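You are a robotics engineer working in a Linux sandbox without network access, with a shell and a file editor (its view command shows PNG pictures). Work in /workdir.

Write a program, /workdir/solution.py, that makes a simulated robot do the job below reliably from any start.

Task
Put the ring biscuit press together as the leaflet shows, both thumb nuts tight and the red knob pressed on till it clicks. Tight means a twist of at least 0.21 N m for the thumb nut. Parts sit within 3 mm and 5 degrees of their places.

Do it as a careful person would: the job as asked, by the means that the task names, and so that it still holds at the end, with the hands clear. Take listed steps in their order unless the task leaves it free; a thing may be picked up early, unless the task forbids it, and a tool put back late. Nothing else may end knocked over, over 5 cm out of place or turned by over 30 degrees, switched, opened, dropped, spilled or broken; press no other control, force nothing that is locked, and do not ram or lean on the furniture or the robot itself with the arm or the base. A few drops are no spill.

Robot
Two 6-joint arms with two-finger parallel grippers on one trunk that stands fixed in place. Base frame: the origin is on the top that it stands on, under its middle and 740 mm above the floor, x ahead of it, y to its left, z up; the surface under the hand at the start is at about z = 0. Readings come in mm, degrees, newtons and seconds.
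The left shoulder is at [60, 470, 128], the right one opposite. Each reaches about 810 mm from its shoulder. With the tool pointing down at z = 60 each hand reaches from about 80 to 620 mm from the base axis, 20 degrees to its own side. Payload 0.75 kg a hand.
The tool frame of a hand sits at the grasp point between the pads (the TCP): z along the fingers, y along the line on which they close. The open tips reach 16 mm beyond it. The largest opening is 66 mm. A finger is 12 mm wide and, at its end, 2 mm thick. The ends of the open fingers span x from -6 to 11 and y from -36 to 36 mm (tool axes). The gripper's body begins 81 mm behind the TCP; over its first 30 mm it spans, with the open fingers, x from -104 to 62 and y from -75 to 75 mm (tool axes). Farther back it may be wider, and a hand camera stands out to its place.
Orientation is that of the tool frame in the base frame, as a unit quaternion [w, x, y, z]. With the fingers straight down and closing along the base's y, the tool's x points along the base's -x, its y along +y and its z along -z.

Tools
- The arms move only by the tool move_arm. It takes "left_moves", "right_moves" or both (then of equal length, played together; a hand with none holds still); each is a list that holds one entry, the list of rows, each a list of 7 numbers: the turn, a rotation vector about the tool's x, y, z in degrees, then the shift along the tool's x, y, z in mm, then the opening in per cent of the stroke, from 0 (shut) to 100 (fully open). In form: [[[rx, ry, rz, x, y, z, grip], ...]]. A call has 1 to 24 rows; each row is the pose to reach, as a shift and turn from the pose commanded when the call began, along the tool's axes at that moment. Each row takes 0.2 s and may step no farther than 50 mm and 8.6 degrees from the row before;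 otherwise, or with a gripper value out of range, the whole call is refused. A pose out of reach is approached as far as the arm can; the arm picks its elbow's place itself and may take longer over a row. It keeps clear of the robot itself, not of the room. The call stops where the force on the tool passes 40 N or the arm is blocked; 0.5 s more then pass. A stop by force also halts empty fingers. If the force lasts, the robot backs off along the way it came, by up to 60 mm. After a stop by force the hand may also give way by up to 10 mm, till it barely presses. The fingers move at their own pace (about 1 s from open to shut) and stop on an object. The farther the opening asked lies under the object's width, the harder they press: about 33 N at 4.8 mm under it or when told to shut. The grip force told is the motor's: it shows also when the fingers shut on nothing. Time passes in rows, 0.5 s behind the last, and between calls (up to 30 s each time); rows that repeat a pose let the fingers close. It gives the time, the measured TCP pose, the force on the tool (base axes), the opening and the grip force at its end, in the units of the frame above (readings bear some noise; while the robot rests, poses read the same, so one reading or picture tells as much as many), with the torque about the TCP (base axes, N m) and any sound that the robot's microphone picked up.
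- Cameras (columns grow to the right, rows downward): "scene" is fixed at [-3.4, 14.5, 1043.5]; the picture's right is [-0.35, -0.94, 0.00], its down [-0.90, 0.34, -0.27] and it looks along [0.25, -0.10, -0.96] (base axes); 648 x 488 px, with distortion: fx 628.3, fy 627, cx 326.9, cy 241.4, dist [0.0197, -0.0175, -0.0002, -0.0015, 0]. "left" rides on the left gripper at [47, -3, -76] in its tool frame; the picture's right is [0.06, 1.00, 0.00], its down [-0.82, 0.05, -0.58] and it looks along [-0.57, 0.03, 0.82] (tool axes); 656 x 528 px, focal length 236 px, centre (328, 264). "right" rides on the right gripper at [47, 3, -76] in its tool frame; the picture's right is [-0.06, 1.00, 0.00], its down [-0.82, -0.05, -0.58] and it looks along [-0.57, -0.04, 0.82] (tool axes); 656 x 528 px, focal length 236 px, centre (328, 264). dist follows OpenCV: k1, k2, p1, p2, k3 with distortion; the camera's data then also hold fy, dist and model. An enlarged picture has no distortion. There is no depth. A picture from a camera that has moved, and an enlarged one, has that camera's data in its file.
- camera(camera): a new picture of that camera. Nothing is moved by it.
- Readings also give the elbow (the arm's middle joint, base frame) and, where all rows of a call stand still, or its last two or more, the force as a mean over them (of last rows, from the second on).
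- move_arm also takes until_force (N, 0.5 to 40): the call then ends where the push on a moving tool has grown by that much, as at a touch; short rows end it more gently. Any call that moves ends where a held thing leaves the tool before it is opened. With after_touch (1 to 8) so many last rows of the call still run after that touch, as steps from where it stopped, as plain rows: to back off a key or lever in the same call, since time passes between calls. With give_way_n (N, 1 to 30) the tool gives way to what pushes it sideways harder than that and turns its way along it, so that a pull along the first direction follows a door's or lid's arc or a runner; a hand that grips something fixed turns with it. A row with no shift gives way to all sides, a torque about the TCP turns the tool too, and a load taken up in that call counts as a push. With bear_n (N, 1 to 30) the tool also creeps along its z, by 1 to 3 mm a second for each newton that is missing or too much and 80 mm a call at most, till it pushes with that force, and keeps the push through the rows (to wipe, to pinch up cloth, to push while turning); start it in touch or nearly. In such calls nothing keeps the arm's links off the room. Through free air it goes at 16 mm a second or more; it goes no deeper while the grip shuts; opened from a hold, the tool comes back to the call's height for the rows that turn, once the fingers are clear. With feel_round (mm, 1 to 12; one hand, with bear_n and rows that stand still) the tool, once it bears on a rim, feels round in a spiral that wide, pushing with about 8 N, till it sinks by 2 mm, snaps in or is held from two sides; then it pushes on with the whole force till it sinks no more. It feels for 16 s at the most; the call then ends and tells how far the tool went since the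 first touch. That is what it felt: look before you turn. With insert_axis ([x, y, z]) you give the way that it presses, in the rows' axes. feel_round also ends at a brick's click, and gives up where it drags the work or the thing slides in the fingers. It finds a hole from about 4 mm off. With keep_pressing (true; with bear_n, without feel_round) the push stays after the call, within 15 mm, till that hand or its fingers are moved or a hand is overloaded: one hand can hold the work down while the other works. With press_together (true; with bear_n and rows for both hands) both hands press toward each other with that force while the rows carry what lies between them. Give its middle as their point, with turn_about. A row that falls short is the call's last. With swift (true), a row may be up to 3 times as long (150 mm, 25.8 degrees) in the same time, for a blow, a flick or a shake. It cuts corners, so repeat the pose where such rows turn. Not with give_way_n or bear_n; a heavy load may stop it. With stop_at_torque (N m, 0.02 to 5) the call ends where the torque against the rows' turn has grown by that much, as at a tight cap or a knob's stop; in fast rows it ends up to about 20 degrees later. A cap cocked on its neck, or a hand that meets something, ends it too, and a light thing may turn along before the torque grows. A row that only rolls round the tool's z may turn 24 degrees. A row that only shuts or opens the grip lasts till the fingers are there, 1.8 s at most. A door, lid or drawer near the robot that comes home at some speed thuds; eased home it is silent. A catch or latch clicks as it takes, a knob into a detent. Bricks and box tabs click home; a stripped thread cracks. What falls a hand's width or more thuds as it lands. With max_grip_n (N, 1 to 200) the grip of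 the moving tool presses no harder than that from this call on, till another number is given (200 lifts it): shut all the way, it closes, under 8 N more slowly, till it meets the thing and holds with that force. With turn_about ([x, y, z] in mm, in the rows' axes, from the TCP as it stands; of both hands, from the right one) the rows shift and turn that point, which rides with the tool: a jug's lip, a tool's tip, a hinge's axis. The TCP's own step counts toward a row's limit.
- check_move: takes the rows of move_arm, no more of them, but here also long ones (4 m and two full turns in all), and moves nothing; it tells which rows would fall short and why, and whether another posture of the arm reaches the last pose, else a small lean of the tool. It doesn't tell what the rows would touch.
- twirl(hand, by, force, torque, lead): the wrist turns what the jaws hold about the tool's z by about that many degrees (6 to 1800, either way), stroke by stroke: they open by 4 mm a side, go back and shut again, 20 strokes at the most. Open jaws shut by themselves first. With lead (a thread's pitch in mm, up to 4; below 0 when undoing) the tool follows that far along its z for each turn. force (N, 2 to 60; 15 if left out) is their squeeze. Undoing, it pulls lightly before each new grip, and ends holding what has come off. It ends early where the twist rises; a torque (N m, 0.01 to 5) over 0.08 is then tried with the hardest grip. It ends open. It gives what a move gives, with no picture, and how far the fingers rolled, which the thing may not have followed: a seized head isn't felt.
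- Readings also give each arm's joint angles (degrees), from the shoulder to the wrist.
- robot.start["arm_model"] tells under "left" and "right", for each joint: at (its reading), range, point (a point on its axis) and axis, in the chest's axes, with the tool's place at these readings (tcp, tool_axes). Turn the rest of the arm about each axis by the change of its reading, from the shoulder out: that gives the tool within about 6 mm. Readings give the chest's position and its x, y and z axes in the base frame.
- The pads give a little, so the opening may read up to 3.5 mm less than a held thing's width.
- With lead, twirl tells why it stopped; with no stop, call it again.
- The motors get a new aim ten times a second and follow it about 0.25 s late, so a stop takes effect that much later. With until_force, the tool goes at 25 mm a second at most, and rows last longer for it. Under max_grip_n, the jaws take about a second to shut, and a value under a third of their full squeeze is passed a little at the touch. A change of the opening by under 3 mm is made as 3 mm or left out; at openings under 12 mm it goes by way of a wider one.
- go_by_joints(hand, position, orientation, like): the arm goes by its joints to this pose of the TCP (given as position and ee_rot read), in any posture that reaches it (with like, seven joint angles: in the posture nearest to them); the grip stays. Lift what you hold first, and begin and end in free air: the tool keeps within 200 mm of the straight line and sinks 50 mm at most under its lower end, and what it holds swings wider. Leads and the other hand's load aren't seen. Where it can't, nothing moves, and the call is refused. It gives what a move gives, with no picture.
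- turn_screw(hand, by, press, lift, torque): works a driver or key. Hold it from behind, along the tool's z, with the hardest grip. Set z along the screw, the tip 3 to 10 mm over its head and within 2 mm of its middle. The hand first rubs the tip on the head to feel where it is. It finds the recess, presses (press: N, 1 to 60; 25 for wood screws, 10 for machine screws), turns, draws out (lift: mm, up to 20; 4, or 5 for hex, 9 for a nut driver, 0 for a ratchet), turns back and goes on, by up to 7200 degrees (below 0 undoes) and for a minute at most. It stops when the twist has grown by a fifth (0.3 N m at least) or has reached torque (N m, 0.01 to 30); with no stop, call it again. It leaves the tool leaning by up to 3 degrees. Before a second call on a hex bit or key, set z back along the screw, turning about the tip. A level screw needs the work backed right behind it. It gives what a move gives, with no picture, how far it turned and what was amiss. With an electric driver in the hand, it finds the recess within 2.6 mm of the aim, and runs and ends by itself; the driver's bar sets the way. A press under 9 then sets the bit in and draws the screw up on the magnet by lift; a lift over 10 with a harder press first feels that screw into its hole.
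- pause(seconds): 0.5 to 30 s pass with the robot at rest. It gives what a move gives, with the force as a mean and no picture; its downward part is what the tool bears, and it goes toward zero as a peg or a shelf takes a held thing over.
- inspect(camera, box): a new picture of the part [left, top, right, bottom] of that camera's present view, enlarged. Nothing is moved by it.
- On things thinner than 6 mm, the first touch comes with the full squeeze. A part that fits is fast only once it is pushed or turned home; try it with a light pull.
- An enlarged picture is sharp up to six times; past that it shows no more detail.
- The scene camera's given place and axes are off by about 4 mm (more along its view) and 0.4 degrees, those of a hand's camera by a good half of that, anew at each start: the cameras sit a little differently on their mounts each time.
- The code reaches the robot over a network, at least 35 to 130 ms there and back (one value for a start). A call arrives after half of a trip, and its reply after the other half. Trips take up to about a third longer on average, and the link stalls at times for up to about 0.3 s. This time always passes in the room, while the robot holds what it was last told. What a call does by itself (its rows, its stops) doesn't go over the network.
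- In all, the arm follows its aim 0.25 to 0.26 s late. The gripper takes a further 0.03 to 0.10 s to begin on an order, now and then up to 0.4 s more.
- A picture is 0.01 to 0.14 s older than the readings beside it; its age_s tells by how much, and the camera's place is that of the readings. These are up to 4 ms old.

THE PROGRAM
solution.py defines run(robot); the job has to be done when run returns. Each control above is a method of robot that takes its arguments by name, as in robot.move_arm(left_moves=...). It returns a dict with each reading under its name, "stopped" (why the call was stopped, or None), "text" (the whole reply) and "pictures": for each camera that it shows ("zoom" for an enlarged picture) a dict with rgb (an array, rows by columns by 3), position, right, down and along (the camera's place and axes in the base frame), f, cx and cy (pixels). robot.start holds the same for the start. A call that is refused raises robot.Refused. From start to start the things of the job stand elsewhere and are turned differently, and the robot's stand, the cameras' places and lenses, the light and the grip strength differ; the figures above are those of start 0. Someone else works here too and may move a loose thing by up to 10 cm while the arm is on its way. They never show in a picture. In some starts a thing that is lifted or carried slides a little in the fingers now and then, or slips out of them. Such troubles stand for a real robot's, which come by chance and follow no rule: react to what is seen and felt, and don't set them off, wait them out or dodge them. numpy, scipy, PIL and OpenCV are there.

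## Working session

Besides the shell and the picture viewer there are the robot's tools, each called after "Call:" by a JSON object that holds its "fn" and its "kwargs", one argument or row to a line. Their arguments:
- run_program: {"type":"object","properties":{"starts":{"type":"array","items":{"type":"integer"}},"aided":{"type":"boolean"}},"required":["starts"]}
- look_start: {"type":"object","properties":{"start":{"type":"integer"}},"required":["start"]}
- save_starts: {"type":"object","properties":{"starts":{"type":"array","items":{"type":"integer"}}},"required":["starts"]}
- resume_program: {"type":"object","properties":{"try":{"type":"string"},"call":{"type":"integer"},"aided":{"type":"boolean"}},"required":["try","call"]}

Start 0 reads:
clock: 0.0
left_position: [352.3, 41.7, 224.4]
left_ee_rot: [-0.004, 0.001, 1.0, 0.006]
left_force: [-0.7, 0.8, -1.1]
left_ft_torque: [-0.03, 0.01, 0.02]
left_grip_width: 65.9
left_grasp_force: 0.1
left_joint angles: [55.7, 41.1, 0.0, 27.5, 0.0, 112.2, 55.6]
left_elbow: [195.9, 269.9, 315.0]
right_position: [351.3, -295.2, 258.8]
right_ee_rot: [-0.004, -0.001, 1.0, -0.003]
right_force: [-0.1, -0.5, -0.1]
right_ft_torque: [-0.01, 0.0, -0.03]
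right_grip_width: 65.9
right_grasp_force: 0.1
right_joint angles: [31.0, -3.1, 0.0, 87.8, 0.0, 95.9, 30.9]
right_elbow: [97.0, -448.3, 430.8]
chest position: [0.1, 0.1, 127.9]
chest axes: [[1.0, 0.0, 0.0], [0.0, 1.0, 0.0], [0.0, 0.0, 1.0]]
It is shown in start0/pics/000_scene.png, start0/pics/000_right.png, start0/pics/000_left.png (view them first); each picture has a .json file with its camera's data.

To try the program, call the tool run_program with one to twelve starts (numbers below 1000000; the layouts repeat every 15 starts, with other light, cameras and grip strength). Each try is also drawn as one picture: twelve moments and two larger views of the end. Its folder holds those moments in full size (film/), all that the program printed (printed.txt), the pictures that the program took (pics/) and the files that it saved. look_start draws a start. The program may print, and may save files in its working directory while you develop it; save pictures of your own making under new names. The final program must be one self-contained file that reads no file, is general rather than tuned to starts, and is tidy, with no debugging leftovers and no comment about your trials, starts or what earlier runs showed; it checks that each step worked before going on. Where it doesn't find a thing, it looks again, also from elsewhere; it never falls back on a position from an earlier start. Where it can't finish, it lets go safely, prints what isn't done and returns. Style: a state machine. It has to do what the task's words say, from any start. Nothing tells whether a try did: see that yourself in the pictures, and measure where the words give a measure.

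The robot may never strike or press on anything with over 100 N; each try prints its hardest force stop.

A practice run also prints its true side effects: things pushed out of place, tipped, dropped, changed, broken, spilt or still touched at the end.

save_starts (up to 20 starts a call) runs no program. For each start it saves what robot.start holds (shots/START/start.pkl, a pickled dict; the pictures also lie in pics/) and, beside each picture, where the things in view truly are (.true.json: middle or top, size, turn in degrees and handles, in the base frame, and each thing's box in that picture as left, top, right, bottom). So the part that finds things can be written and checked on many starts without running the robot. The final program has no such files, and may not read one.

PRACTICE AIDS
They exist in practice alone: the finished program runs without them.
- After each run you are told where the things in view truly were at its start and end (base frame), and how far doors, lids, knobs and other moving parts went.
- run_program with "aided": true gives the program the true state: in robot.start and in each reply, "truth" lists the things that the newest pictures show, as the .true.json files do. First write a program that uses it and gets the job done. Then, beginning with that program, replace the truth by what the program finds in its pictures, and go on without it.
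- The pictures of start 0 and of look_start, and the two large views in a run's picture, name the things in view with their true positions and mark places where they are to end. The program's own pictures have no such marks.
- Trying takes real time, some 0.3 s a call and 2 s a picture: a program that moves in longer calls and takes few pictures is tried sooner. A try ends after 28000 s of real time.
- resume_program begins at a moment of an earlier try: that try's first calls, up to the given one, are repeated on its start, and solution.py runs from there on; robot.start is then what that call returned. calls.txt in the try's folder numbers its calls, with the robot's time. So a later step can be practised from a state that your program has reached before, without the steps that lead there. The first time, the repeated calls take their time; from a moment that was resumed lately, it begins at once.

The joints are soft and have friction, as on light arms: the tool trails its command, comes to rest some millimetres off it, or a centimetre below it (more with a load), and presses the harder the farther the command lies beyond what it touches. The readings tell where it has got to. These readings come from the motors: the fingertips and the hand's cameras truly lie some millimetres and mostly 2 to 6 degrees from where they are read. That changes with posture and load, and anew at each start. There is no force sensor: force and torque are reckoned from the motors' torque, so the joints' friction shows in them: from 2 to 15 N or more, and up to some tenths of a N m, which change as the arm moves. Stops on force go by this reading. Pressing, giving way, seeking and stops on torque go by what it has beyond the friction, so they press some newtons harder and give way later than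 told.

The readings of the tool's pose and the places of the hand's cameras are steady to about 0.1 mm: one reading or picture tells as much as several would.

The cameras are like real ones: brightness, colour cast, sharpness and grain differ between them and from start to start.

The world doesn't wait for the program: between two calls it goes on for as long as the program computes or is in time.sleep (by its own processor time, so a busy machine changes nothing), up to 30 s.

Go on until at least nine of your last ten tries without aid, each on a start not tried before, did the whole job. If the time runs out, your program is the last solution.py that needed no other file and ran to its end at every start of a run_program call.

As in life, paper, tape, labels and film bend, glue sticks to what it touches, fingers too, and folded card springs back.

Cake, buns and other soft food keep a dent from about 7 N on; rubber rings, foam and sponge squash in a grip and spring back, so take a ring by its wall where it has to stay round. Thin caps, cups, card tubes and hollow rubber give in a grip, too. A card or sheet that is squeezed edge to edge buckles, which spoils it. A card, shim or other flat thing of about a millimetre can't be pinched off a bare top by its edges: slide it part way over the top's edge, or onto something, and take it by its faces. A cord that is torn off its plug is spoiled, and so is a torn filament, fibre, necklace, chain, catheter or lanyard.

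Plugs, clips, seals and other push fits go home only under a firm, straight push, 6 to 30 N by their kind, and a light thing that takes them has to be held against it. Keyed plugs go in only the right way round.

```bash
cd /workdir; ls -laR . | head -60; cat start0/pics/*.json; nproc; free -g; python3 -V; pip list 2>/dev/null
```

```text
.:
total 16
drwxr-xr-x  4 agent agent 4096 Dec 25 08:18 .
drwxr-xr-x 22 root  root  4096 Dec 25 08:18 ..
drwxr-xr-x  2 agent agent 4096 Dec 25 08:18 pics
drwxr-xr-x  3 agent agent 4096 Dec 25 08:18 start0

./pics:
total 8
drwxr-xr-x 2 agent agent 4096 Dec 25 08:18 .
drwxr-xr-x 4 agent agent 4096 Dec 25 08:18 ..

./start0:
total 12
drwxr-xr-x 3 agent agent 4096 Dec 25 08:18 .
drwxr-xr-x 4 agent agent 4096 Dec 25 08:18 ..
drwxr-xr-x 2 agent agent 4096 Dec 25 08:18 pics

./start0/pics:
total 1404
drwxr-xr-x 2 agent agent   4096 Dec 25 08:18 .
drwxr-xr-x 3 agent agent   4096 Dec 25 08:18 ..
-rw-r--r-- 1 agent agent    194 Jan  1  1970 000_left.json
-rw-r--r-- 1 agent agent 529896 Jan  1  1970 000_left.png
-rw-r--r-- 1 agent agent    198 Jan  1  1970 000_right.json
-rw-r--r-- 1 agent agent 466703 Jan  1  1970 000_right.png
-rw-r--r-- 1 agent agent    274 Jan  1  1970 000_scene.json
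-rw-r--r-- 1 agent agent 415732 Jan  1  1970 000_scene.png
{"position": [306.8, 38.0, 299.9], "right": [-0.0586, 0.9982, 0.0114], "down": [0.8214, 0.0417, 0.5688], "along": [0.5674, 0.0427, -0.8223], "f": 235.7, "cx": 328.0, "cy": 264.0, "age_s": 0.117}{"position": [305.5, -291.9, 333.9], "right": [0.0587, 0.9983, -0.0078], "down": [0.8217, -0.0439, 0.5682], "along": [0.5669, -0.0397, -0.8228], "f": 235.7, "cx": 328.0, "cy": 264.0, "age_s": 0.102}{"position": [-3.4, 14.5, 1043.5], "right": [-0.3534, -0.9355, 0.0], "down": [-0.9006, 0.3402, -0.2705], "along": [0.253, -0.0956, -0.9627], "f": 628.3, "cx": 326.9, "cy": 241.4, "fy": 627.0, "dist": [0.0197, -0.0175, -0.0002, -0.0015, 0], "model": "radial", "age_s": 0.127}2
               total        used        free      shared  buff/cache   available
Mem:               3           0           3           0           0           3
Swap:              0           0           0
Python 3.13.15
```

View /workdir/start0/pics/000_scene.png

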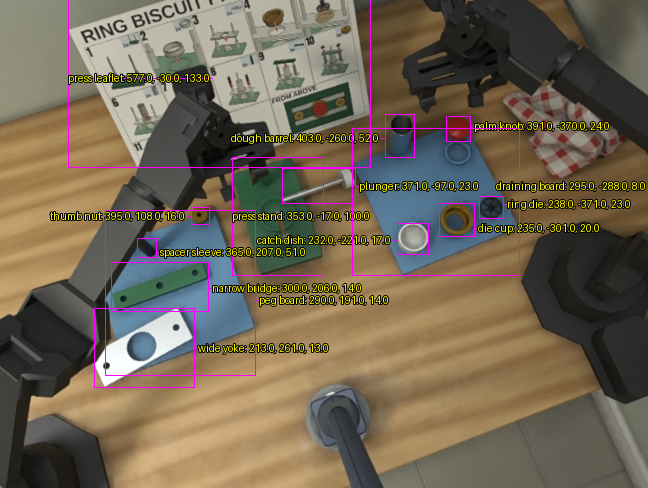

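View /workdir/start0/pics/000_right.png

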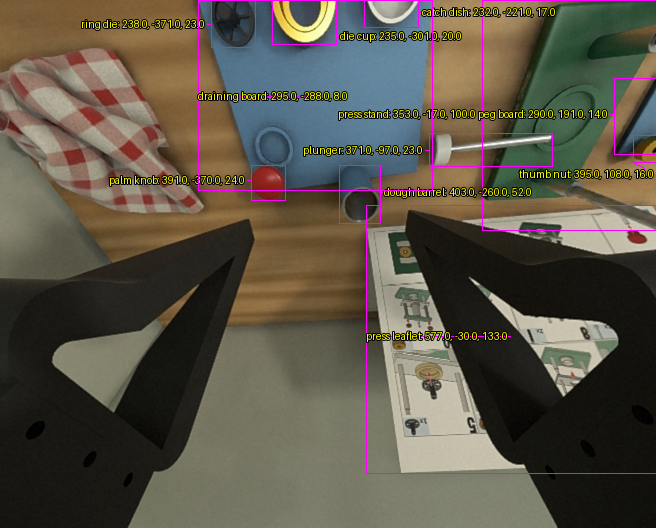

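View /workdir/start0/pics/000_left.png

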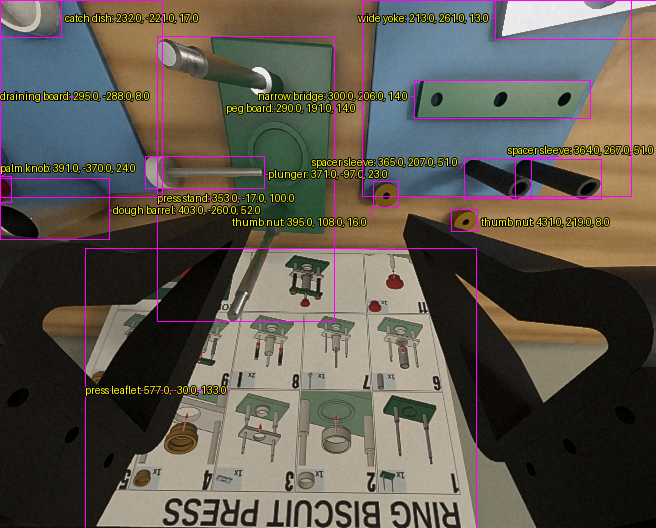

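Call:
{"fn": "save_starts", "kwargs": {
  "starts": [0,1,2,3,4,5,6,7,8,9,10,11,12,13,14]
}}

```text
shots/0: start.pkl, pics/000_scene.true.json, pics/000_right.true.json, pics/000_left.true.json
shots/1: start.pkl, pics/000_scene.true.json, pics/000_right.true.json, pics/000_left.true.json
shots/2: start.pkl, pics/000_scene.true.json, pics/000_right.true.json, pics/000_left.true.json
shots/3: start.pkl, pics/000_scene.true.json, pics/000_right.true.json, pics/000_left.true.json
shots/4: start.pkl, pics/000_scene.true.json, pics/000_right.true.json, pics/000_left.true.json
shots/5: start.pkl, pics/000_scene.true.json, pics/000_right.true.json, pics/000_left.true.json
shots/6: start.pkl, pics/000_scene.true.json, pics/000_right.true.json, pics/000_left.true.json
shots/7: start.pkl, pics/000_scene.true.json, pics/000_right.true.json, pics/000_left.true.json
shots/8: start.pkl, pics/000_scene.true.json, pics/000_right.true.json, pics/000_left.true.json
shots/9: start.pkl, pics/000_scene.true.json, pics/000_right.true.json, pics/000_left.true.json
shots/10: start.pkl, pics/000_scene.true.json, pics/000_right.true.json, pics/000_left.true.json
shots/11: start.pkl, pics/000_scene.true.json, pics/000_right.true.json, pics/000_left.true.json
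shots/12: start.pkl, pics/000_scene.true.json, pics/000_right.true.json, pics/000_left.true.json
shots/13: start.pkl, pics/000_scene.true.json, pics/000_right.true.json, pics/000_left.true.json
shots/14: start.pkl, pics/000_scene.true.json, pics/000_right.true.json, pics/000_left.true.json
```

Call:
{"fn": "look_start", "kwargs": {
  "start": 1
}}

```text
clock: 0.0
left_position: [396.6, 469.9, 290.4]
left_ee_rot: [-0.006, 0.002, 1.0, 0.001]
left_force: [0.3, 0.3, -0.2]
left_ft_torque: [0.02, -0.01, 0.01]
left_grip_width: 66.0
left_grasp_force: 0.0
left_joint angles: [0.1, -2.8, 0.0, 81.3, -0.1, 102.1, -0.1]
left_elbow: [105.2, 470.0, 431.1]
right_position: [280.5, -360.3, 296.8]
right_ee_rot: [-0.004, 0.0, 1.0, -0.002]
right_force: [-0.5, 0.8, 0.0]
right_ft_torque: [0.0, -0.02, 0.02]
right_grip_width: 66.0
right_grasp_force: 0.2
right_joint angles: [26.5, -19.7, 0.0, 97.0, 0.0, 103.1, 26.4]
right_elbow: [19.9, -489.9, 431.1]
chest position: [0.0, -0.1, 128.0]
chest axes: [[1.0, 0.0004, 0.0], [-0.0004, 1.0, 0.0], [0.0, 0.0, 1.0]]
pictures: runs/002_start1/pics/000_scene.png, runs/002_start1/pics/000_right.png, runs/002_start1/pics/000_left.png
```

```bash
cd /workdir; cat shots/0/pics/000_scene.true.json; echo; cat shots/0/pics/000_left.true.json; echo; python3 -c "
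import pickle
d=pickle.load(open('shots/0/start.pkl','rb'))
for k,v in d.items():
    if k=='pictures':
        for c,p in v.items(): print(c,{a:(b if a!='rgb' else b.shape) for a,b in p.items()})
    else: print(k,':',v)
"; python3 -c "import cv2,scipy,numpy,PIL;print(cv2.__version__,scipy.__version__,numpy.__version__,PIL.__version__)"; python3 -c "import matplotlib"; which gcc
```

```text
{"time_s": 0.0, "things": [{"name": "press stand", "centre": [353.0, -17.0, 100.0], "size": [190.0, 110.0, 200.0], "yaw": -3.0, "tilt": 0, "foot_top_z": [0.0, 200.0], "box": [232, 157, 323, 275]}, {"name": "catch dish", "centre": [232.0, -221.0, 17.0], "size": [50.0, 50.0, 18.0], "yaw": -88.0, "tilt": 0, "foot_top_z": [8.0, 26.0], "box": [397, 223, 428, 254]}, {"name": "wide yoke", "centre": [213.0, 261.0, 13.0], "size": [156.0, 58.0, 10.0], "yaw": -80.0, "tilt": 0, "foot_top_z": [8.0, 18.0], "box": [94, 308, 194, 387]}, {"name": "die cup", "centre": [235.0, -301.0, 20.0], "size": [56.0, 56.0, 23.0], "yaw": -88.0, "tilt": 0, "foot_top_z": [8.0, 31.0], "box": [439, 203, 474, 236]}, {"name": "ring die", "centre": [238.0, -371.0, 23.0], "size": [40.0, 40.0, 30.0], "yaw": -88.0, "tilt": 0, "foot_top_z": [8.0, 38.0], "box": [479, 196, 503, 218]}, {"name": "dough barrel", "centre": [403.0, -260.0, 52.0], "size": [40.0, 40.0, 88.0], "yaw": 73.0, "tilt": 0, "foot_top_z": [8.0, 96.0], "box": [385, 114, 414, 157]}, {"name": "plunger", "centre": [371.0, -97.0, 23.0], "size": [34.0, 34.0, 128.0], "yaw": -6.0, "tilt": 84, "foot_top_z": [-7.0, 53.0], "box": [282, 168, 355, 203]}, {"name": "spacer sleeve", "centre": [364.0, 267.0, 51.0], "size": [18.0, 18.0, 85.0], "yaw": -89.0, "tilt": 0, "foot_top_z": [8.0, 93.0]}, {"name": "spacer sleeve", "centre": [365.0, 207.0, 51.0], "size": [18.0, 18.0, 85.0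], "yaw": -89.0, "tilt": 0, "foot_top_z": [8.0, 93.0], "box": [137, 238, 156, 257]}, {"name": "narrow bridge", "centre": [300.0, 206.0, 14.0], "size": [156.0, 30.0, 12.0], "yaw": -89.0, "tilt": 0, "foot_top_z": [8.0, 20.0], "box": [111, 262, 208, 311]}, {"name": "thumb nut", "centre": [431.0, 219.0, 8.0], "size": [28.0, 28.0, 16.0], "yaw": -6.0, "tilt": 0, "foot_top_z": [0.0, 16.0]}, {"name": "thumb nut", "centre": [395.0, 108.0, 16.0], "size": [28.0, 28.0, 16.0], "yaw": 163.0, "tilt": 0, "foot_top_z": [8.0, 24.0], "box": [191, 207, 209, 224]}, {"name": "palm knob", "centre": [391.0, -370.0, 24.0], "size": [42.0, 42.0, 32.0], "yaw": -174.0, "tilt": 0, "foot_top_z": [8.0, 40.0], "box": [446, 116, 470, 141]}, {"name": "draining board", "centre": [295.0, -288.0, 8.0], "size": [220.0, 220.0, 16.0], "yaw": -88.0, "tilt": 0, "foot_top_z": [0.0, 16.0], "box": [352, 128, 519, 275]}, {"name": "press leaflet", "centre": [577.0, -30.0, 133.0], "size": [420.0, 193.0, 265.0], "yaw": -90.0, "tilt": 0, "foot_top_z": [0.0, 265.0], "box": [68, -9, 370, 167]}, {"name": "peg board", "centre": [290.0, 191.0, 14.0], "size": [220.0, 220.0, 28.0], "yaw": -89.0, "tilt": 0, "foot_top_z": [0.0, 28.0], "box": [105, 210, 255, 375]}]}
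{"time_s": 0.0, "things": [{"name": "press stand", "centre": [353.0, -17.0, 100.0], "size": [190.0, 110.0, 200.0], "yaw": -3.0, "tilt": 0, "foot_top_z": [0.0, 200.0], "box": [157, 36, 334, 321]}, {"name": "catch dish", "centre": [232.0, -221.0, 17.0], "size": [50.0, 50.0, 18.0], "yaw": -88.0, "tilt": 0, "foot_top_z": [8.0, 26.0], "box": [0, 0, 61, 37]}, {"name": "wide yoke", "centre": [213.0, 261.0, 13.0], "size": [156.0, 58.0, 10.0], "yaw": -80.0, "tilt": 0, "foot_top_z": [8.0, 18.0], "box": [495, 0, 656, 39]}, {"name": "die cup", "centre": [235.0, -301.0, 20.0], "size": [56.0, 56.0, 23.0], "yaw": -88.0, "tilt": 0, "foot_top_z": [8.0, 31.0]}, {"name": "ring die", "centre": [238.0, -371.0, 23.0], "size": [40.0, 40.0, 30.0], "yaw": -88.0, "tilt": 0, "foot_top_z": [8.0, 38.0]}, {"name": "dough barrel", "centre": [403.0, -260.0, 52.0], "size": [40.0, 40.0, 88.0], "yaw": 73.0, "tilt": 0, "foot_top_z": [8.0, 96.0], "box": [0, 178, 109, 239]}, {"name": "plunger", "centre": [371.0, -97.0, 23.0], "size": [34.0, 34.0, 128.0], "yaw": -6.0, "tilt": 84, "foot_top_z": [-7.0, 53.0], "box": [145, 156, 264, 188]}, {"name": "spacer sleeve", "centre": [364.0, 267.0, 51.0], "size": [18.0, 18.0, 85.0], "yaw": -89.0, "tilt": 0, "foot_top_z": [8.0, 93.0], "box": [515, 159, 601, 199]}, {"name": "spacer sleeve", "centre": [365.0, 207.0, 51.0], "size": [18.0, 18.0, 85.0], "yaw": -89.0, "tilt": 0, "foot_top_z": [8.0, 93.0], "box": [464, 159, 531, 199]}, {"name": "narrow bridge", "centre": [300.0, 206.0, 14.0], "size": [156.0, 30.0, 12.0], "yaw": -89.0, "tilt": 0, "foot_top_z": [8.0, 20.0], "box": [414, 80, 590, 118]}, {"name": "thumb nut", "centre": [431.0, 219.0, 8.0], "size": [28.0, 28.0, 16.0], "yaw": -6.0, "tilt": 0, "foot_top_z": [0.0, 16.0], "box": [451, 209, 477, 231]}, {"name": "thumb nut",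 "centre": [395.0, 108.0, 16.0], "size": [28.0, 28.0, 16.0], "yaw": 163.0, "tilt": 0, "foot_top_z": [8.0, 24.0], "box": [373, 181, 398, 207]}, {"name": "palm knob", "centre": [391.0, -370.0, 24.0], "size": [42.0, 42.0, 32.0], "yaw": -174.0, "tilt": 0, "foot_top_z": [8.0, 40.0], "box": [0, 176, 11, 202]}, {"name": "draining board", "centre": [295.0, -288.0, 8.0], "size": [220.0, 220.0, 16.0], "yaw": -88.0, "tilt": 0, "foot_top_z": [0.0, 16.0], "box": [0, 0, 162, 197]}, {"name": "press leaflet", "centre": [577.0, -30.0, 133.0], "size": [420.0, 193.0, 265.0], "yaw": -90.0, "tilt": 0, "foot_top_z": [0.0, 265.0], "box": [85, 248, 476, 528]}, {"name": "peg board", "centre": [290.0, 191.0, 14.0], "size": [220.0, 220.0, 28.0], "yaw": -89.0, "tilt": 0, "foot_top_z": [0.0, 28.0], "box": [362, 0, 631, 196]}]}
stopped : None
text : clock: 0.0
left_position: [352.3, 41.7, 224.4]
left_ee_rot: [-0.004, 0.001, 1.0, 0.006]
left_force: [-0.7, 0.8, -1.1]
left_ft_torque: [-0.03, 0.01, 0.02]
left_grip_width: 65.9
left_grasp_force: 0.1
left_joint angles: [55.7, 41.1, 0.0, 27.5, 0.0, 112.2, 55.6]
left_elbow: [195.9, 269.9, 315.0]
right_position: [351.3, -295.2, 258.8]
right_ee_rot: [-0.004, -0.001, 1.0, -0.003]
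right_force: [-0.1, -0.5, -0.1]
right_ft_torque: [-0.01, 0.0, -0.03]
right_grip_width: 65.9
right_grasp_force: 0.1
right_joint angles: [31.0, -3.1, 0.0, 87.8, 0.0, 95.9, 30.9]
right_elbow: [97.0, -448.3, 430.8]
chest position: [0.1, 0.1, 127.9]
chest axes: [[1.0, 0.0, 0.0], [0.0, 1.0, 0.0], [0.0, 0.0, 1.0]]
clock : 0.0
left_position : [352.3, 41.7, 224.4]
left_ee_rot : [-0.004, 0.001, 1.0, 0.006]
left_force : [-0.7, 0.8, -1.1]
left_ft_torque : [-0.03, 0.01, 0.02]
left_grip_width : 65.9
left_grasp_force : 0.1
left_joint angles : [55.7, 41.1, 0.0, 27.5, 0.0, 112.2, 55.6]
left_elbow : [195.9, 269.9, 315.0]
right_position : [351.3, -295.2, 258.8]
right_ee_rot : [-0.004, -0.001, 1.0, -0.003]
right_force : [-0.1, -0.5, -0.1]
right_ft_torque : [-0.01, 0.0, -0.03]
right_grip_width : 65.9
right_grasp_force : 0.1
right_joint angles : [31.0, -3.1, 0.0, 87.8, 0.0, 95.9, 30.9]
right_elbow : [97.0, -448.3, 430.8]
chest position : [0.1, 0.1, 127.9]
chest axes : [[1.0, 0.0, 0.0], [0.0, 1.0, 0.0], [0.0, 0.0, 1.0]]
scene {'position': array([  -3.4,   14.5, 1043.5]), 'right': array([-0.3534, -0.9355,  0.    ]), 'down': array([-0.9006,  0.3402, -0.2705]), 'along': array([ 0.253 , -0.0956, -0.9627]), 'f': 628.3, 'cx': 326.9, 'cy': 241.4, 'fy': 627.0, 'dist': array([ 0.0197, -0.0175, -0.0002, -0.0015,  0.    ]), 'model': 'radial', 'age_s': 0.127, 'rgb': (488, 648, 3)}
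right {'position': array([ 305.5, -291.9,  333.9]), 'right': array([ 0.0587,  0.9983, -0.0078]), 'down': array([ 0.8217, -0.0439,  0.5682]), 'along': array([ 0.5669, -0.0397, -0.8228]), 'f': 235.7, 'cx': 328.0, 'cy': 264.0, 'age_s': 0.102, 'rgb': (528, 656, 3)}
left {'position': array([306.8,  38. , 299.9]), 'right': array([-0.0586,  0.9982,  0.0114]), 'down': array([0.8214, 0.0417, 0.5688]), 'along': array([ 0.5674,  0.0427, -0.8223]), 'f': 235.7, 'cx': 328.0, 'cy': 264.0, 'age_s': 0.117, 'rgb': (528, 656, 3)}
arm_model : {'left': {'at': [55.69, 41.13, 0.0, 27.54, 0.03, 112.19, 55.58], 'range': [[-175.0, 175.0], [-104.0, 70.0], [0.0, 0.0], [2.0, 178.0], [-175.0, 175.0], [-105.0, 126.0], [-175.0, 175.0]], 'point': [[60.0, 470.0, -48.0], [60.0, 470.0, 0.0], [60.0, 470.0, 0.0], [196.5, 270.0, 186.8], [301.5, 116.1, 259.6], [354.0, 39.1, 296.0], [353.1, 40.4, 191.3]], 'axis': [[0.0, 0.0, -1.0], [0.826, 0.5636, 0.0], [0.0, 0.0, 0.0], [0.826, 0.5636, 0.0], [-0.525, 0.7694, -0.3638], [0.8261, 0.5635, -0.0005], [0.0088, -0.012, 0.9999]], 'slides': [False, False, False, False, False, False, False], 'tcp': [352.3, 41.5, 96.3], 'tool_axes': [[-1.0, 0.0012, 0.008], [0.0013, 0.9999, 0.012], [-0.008, 0.012, -0.9999]]}, 'right': {'at': [30.98, -3.12, 0.0, 87.81, -0.03, 95.95, 30.87], 'range': [[-175.0, 175.0], [-104.0, 70.0], [0.0, 0.0], [2.0, 178.0], [-175.0, 175.0], [-105.0, 126.0], [-175.0, 175.0]], 'point': [[60.0, -470.0, -48.0], [60.0, -470.0, 0.0], [60.0, -470.0, 0.0], [97.0, -447.8, 302.8], [267.7, -345.3, 321.4], [353.1, -294.1, 330.6], [352.1, -294.7, 225.9]], 'axis': [[0.0, 0.0, 1.0], [-0.5147, 0.8574, 0.0], [0.0, 0.0, 0.0], [-0.5147, 0.8574, 0.0], [0.8537, 0.5125, 0.0926], [-0.5147, 0.8574, -0.0005], [-0.0092, -0.0061, -0.9999]], 'slides': [False, False, False, False, False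, False, False], 'tcp': [351.3, -295.3, 130.9], 'tool_axes': [[-1.0, -0.001, 0.0084], [-0.0011, 1.0, -0.0061], [-0.0084, -0.0061, -0.9999]]}}
4.12.0 1.16.1 2.3.5 12.3.0Traceback (most recent call last):
  File "<string>", line 1, in <module>
    import matplotlib
ModuleNotFoundError: No module named 'matplotlib'
which: no gcc in (/usr/local/sbin:/usr/local/bin:/usr/sbin:/usr/bin:/sbin:/bin)
```

View /workdir/runs/002_start1/pics/000_scene.png

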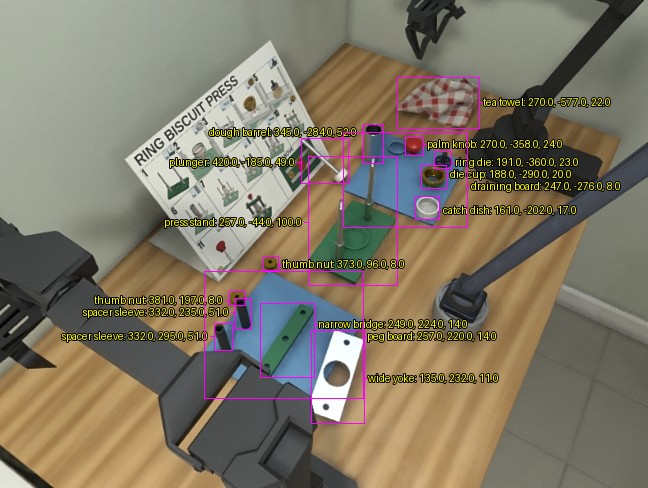

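```bash
cd /workdir; mkdir -p view; cat > /tmp/a.py <<'E'
import pickle,json,numpy as np,cv2
ims=[]
for s in range(15):
    d=pickle.load(open(f'shots/{s}/start.pkl','rb'))
    p=d['pictures']['scene']
    print('== start',s,'cam',p['position'],p['along'],p['f'],p['rgb'].shape,'L',d['left_position'],'R',d['right_position'], d['pictures']['left']['f'], d['pictures']['left']['rgb'].shape)
    seen={}
    for c in ['scene','left','right']:
        for t in json.load(open(f'shots/{s}/pics/000_{c}.true.json'))['things']:
            seen[(t['name'],tuple(t['centre']))]=t
    for k,t in sorted(seen.items()):
        print('  ',t['name'].ljust(15),t['centre'],'yaw',t['yaw'],'tilt',t['tilt'],t['size'],t['foot_top_z'])
    ims.append(cv2.resize(p['rgb'][:,:,::-1],(648,488)))
for i in range(0,15,4):
    g=ims[i:i+4]
    while len(g)<4:g.append(np.zeros_like(ims[0]))
    cv2.imwrite(f'view/m{i//4}.png',np.vstack([np.hstack(g[:2]),np.hstack(g[2:])]))
E
python3 /tmp/a.py
```

```text
== start 0 cam [  -3.4   14.5 1043.5] [ 0.253  -0.0956 -0.9627] 628.3 (488, 648, 3) L [352.3, 41.7, 224.4] R [351.3, -295.2, 258.8] 235.7 (528, 656, 3)
   catch dish      [232.0, -221.0, 17.0] yaw -88.0 tilt 0 [50.0, 50.0, 18.0] [8.0, 26.0]
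   die cup         [235.0, -301.0, 20.0] yaw -88.0 tilt 0 [56.0, 56.0, 23.0] [8.0, 31.0]
   dough barrel    [403.0, -260.0, 52.0] yaw 73.0 tilt 0 [40.0, 40.0, 88.0] [8.0, 96.0]
   draining board  [295.0, -288.0, 8.0] yaw -88.0 tilt 0 [220.0, 220.0, 16.0] [0.0, 16.0]
   narrow bridge   [300.0, 206.0, 14.0] yaw -89.0 tilt 0 [156.0, 30.0, 12.0] [8.0, 20.0]
   palm knob       [391.0, -370.0, 24.0] yaw -174.0 tilt 0 [42.0, 42.0, 32.0] [8.0, 40.0]
   peg board       [290.0, 191.0, 14.0] yaw -89.0 tilt 0 [220.0, 220.0, 28.0] [0.0, 28.0]
   plunger         [371.0, -97.0, 23.0] yaw -6.0 tilt 84 [34.0, 34.0, 128.0] [-7.0, 53.0]
   press leaflet   [577.0, -30.0, 133.0] yaw -90.0 tilt 0 [420.0, 193.0, 265.0] [0.0, 265.0]
   press stand     [353.0, -17.0, 100.0] yaw -3.0 tilt 0 [190.0, 110.0, 200.0] [0.0, 200.0]
   ring die        [238.0, -371.0, 23.0] yaw -88.0 tilt 0 [40.0, 40.0, 30.0] [8.0, 38.0]
   spacer sleeve   [364.0, 267.0, 51.0] yaw -89.0 tilt 0 [18.0, 18.0, 85.0] [8.0, 93.0]
   spacer sleeve   [365.0, 207.0, 51.0] yaw -89.0 tilt 0 [18.0, 18.0, 85.0] [8.0, 93.0]
   thumb nut       [395.0, 108.0, 16.0] yaw 163.0 tilt 0 [28.0, 28.0, 16.0] [8.0, 24.0]
   thumb nut       [431.0, 219.0, 8.0] yaw -6.0 tilt 0 [28.0, 28.0, 16.0] [0.0, 16.0]
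   wide yoke       [213.0, 261.0, 13.0] yaw -80.0 tilt 0 [156.0, 58.0, 10.0] [8.0, 18.0]
== start 1 cam [-44.7 566.8 908.9] [ 0.3113 -0.5104 -0.8016] 531.1 (488, 648, 3) L [396.6, 469.9, 290.4] R [280.5, -360.3, 296.8] 235.7 (528, 656, 3)
   catch dish      [161.0, -202.0, 17.0] yaw 75.0 tilt 0 [50.0, 50.0, 18.0] [8.0, 26.0]
   die cup         [188.0, -290.0, 20.0] yaw -87.0 tilt 0 [56.0, 56.0, 23.0] [8.0, 31.0]
   dough barrel    [345.0, -284.0, 52.0] yaw -178.0 tilt 0 [40.0, 40.0, 88.0] [8.0, 96.0]
   draining board  [247.0, -276.0, 8.0] yaw -87.0 tilt 0 [220.0, 220.0, 16.0] [0.0, 16.0]
   narrow bridge   [249.0, 224.0, 14.0] yaw -88.0 tilt 0 [156.0, 30.0, 12.0] [8.0, 20.0]
   palm knob       [270.0, -358.0, 24.0] yaw -132.0 tilt 0 [42.0, 42.0, 32.0] [8.0, 40.0]
   peg board       [257.0, 220.0, 14.0] yaw -90.0 tilt 0 [220.0, 220.0, 28.0] [0.0, 28.0]
   plunger         [420.0, -185.0, 49.0] yaw 88.0 tilt 56 [34.0, 34.0, 128.0] [-4.0, 101.0]
   press stand     [257.0, -44.0, 100.0] yaw -89.0 tilt 0 [190.0, 110.0, 200.0] [0.0, 200.0]
   ring die        [191.0, -360.0, 23.0] yaw -87.0 tilt 0 [40.0, 40.0, 30.0] [8.0, 38.0]
   spacer sleeve   [332.0, 235.0, 51.0] yaw -90.0 tilt 0 [18.0, 18.0, 85.0] [8.0, 93.0]
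   spacer sleeve   [332.0, 295.0, 51.0] yaw -90.0 tilt 0 [18.0, 18.0, 85.0] [8.0, 93.0]Traceback (most recent call last):
  File "/tmp/a.py", line 12, in <module>
    print('  ',t['name'].ljust(15),t['centre'],'yaw',t['yaw'],'tilt',t['tilt'],t['size'],t['foot_top_z'])
                                                     ~^^^^^^^
KeyError: 'yaw'
```

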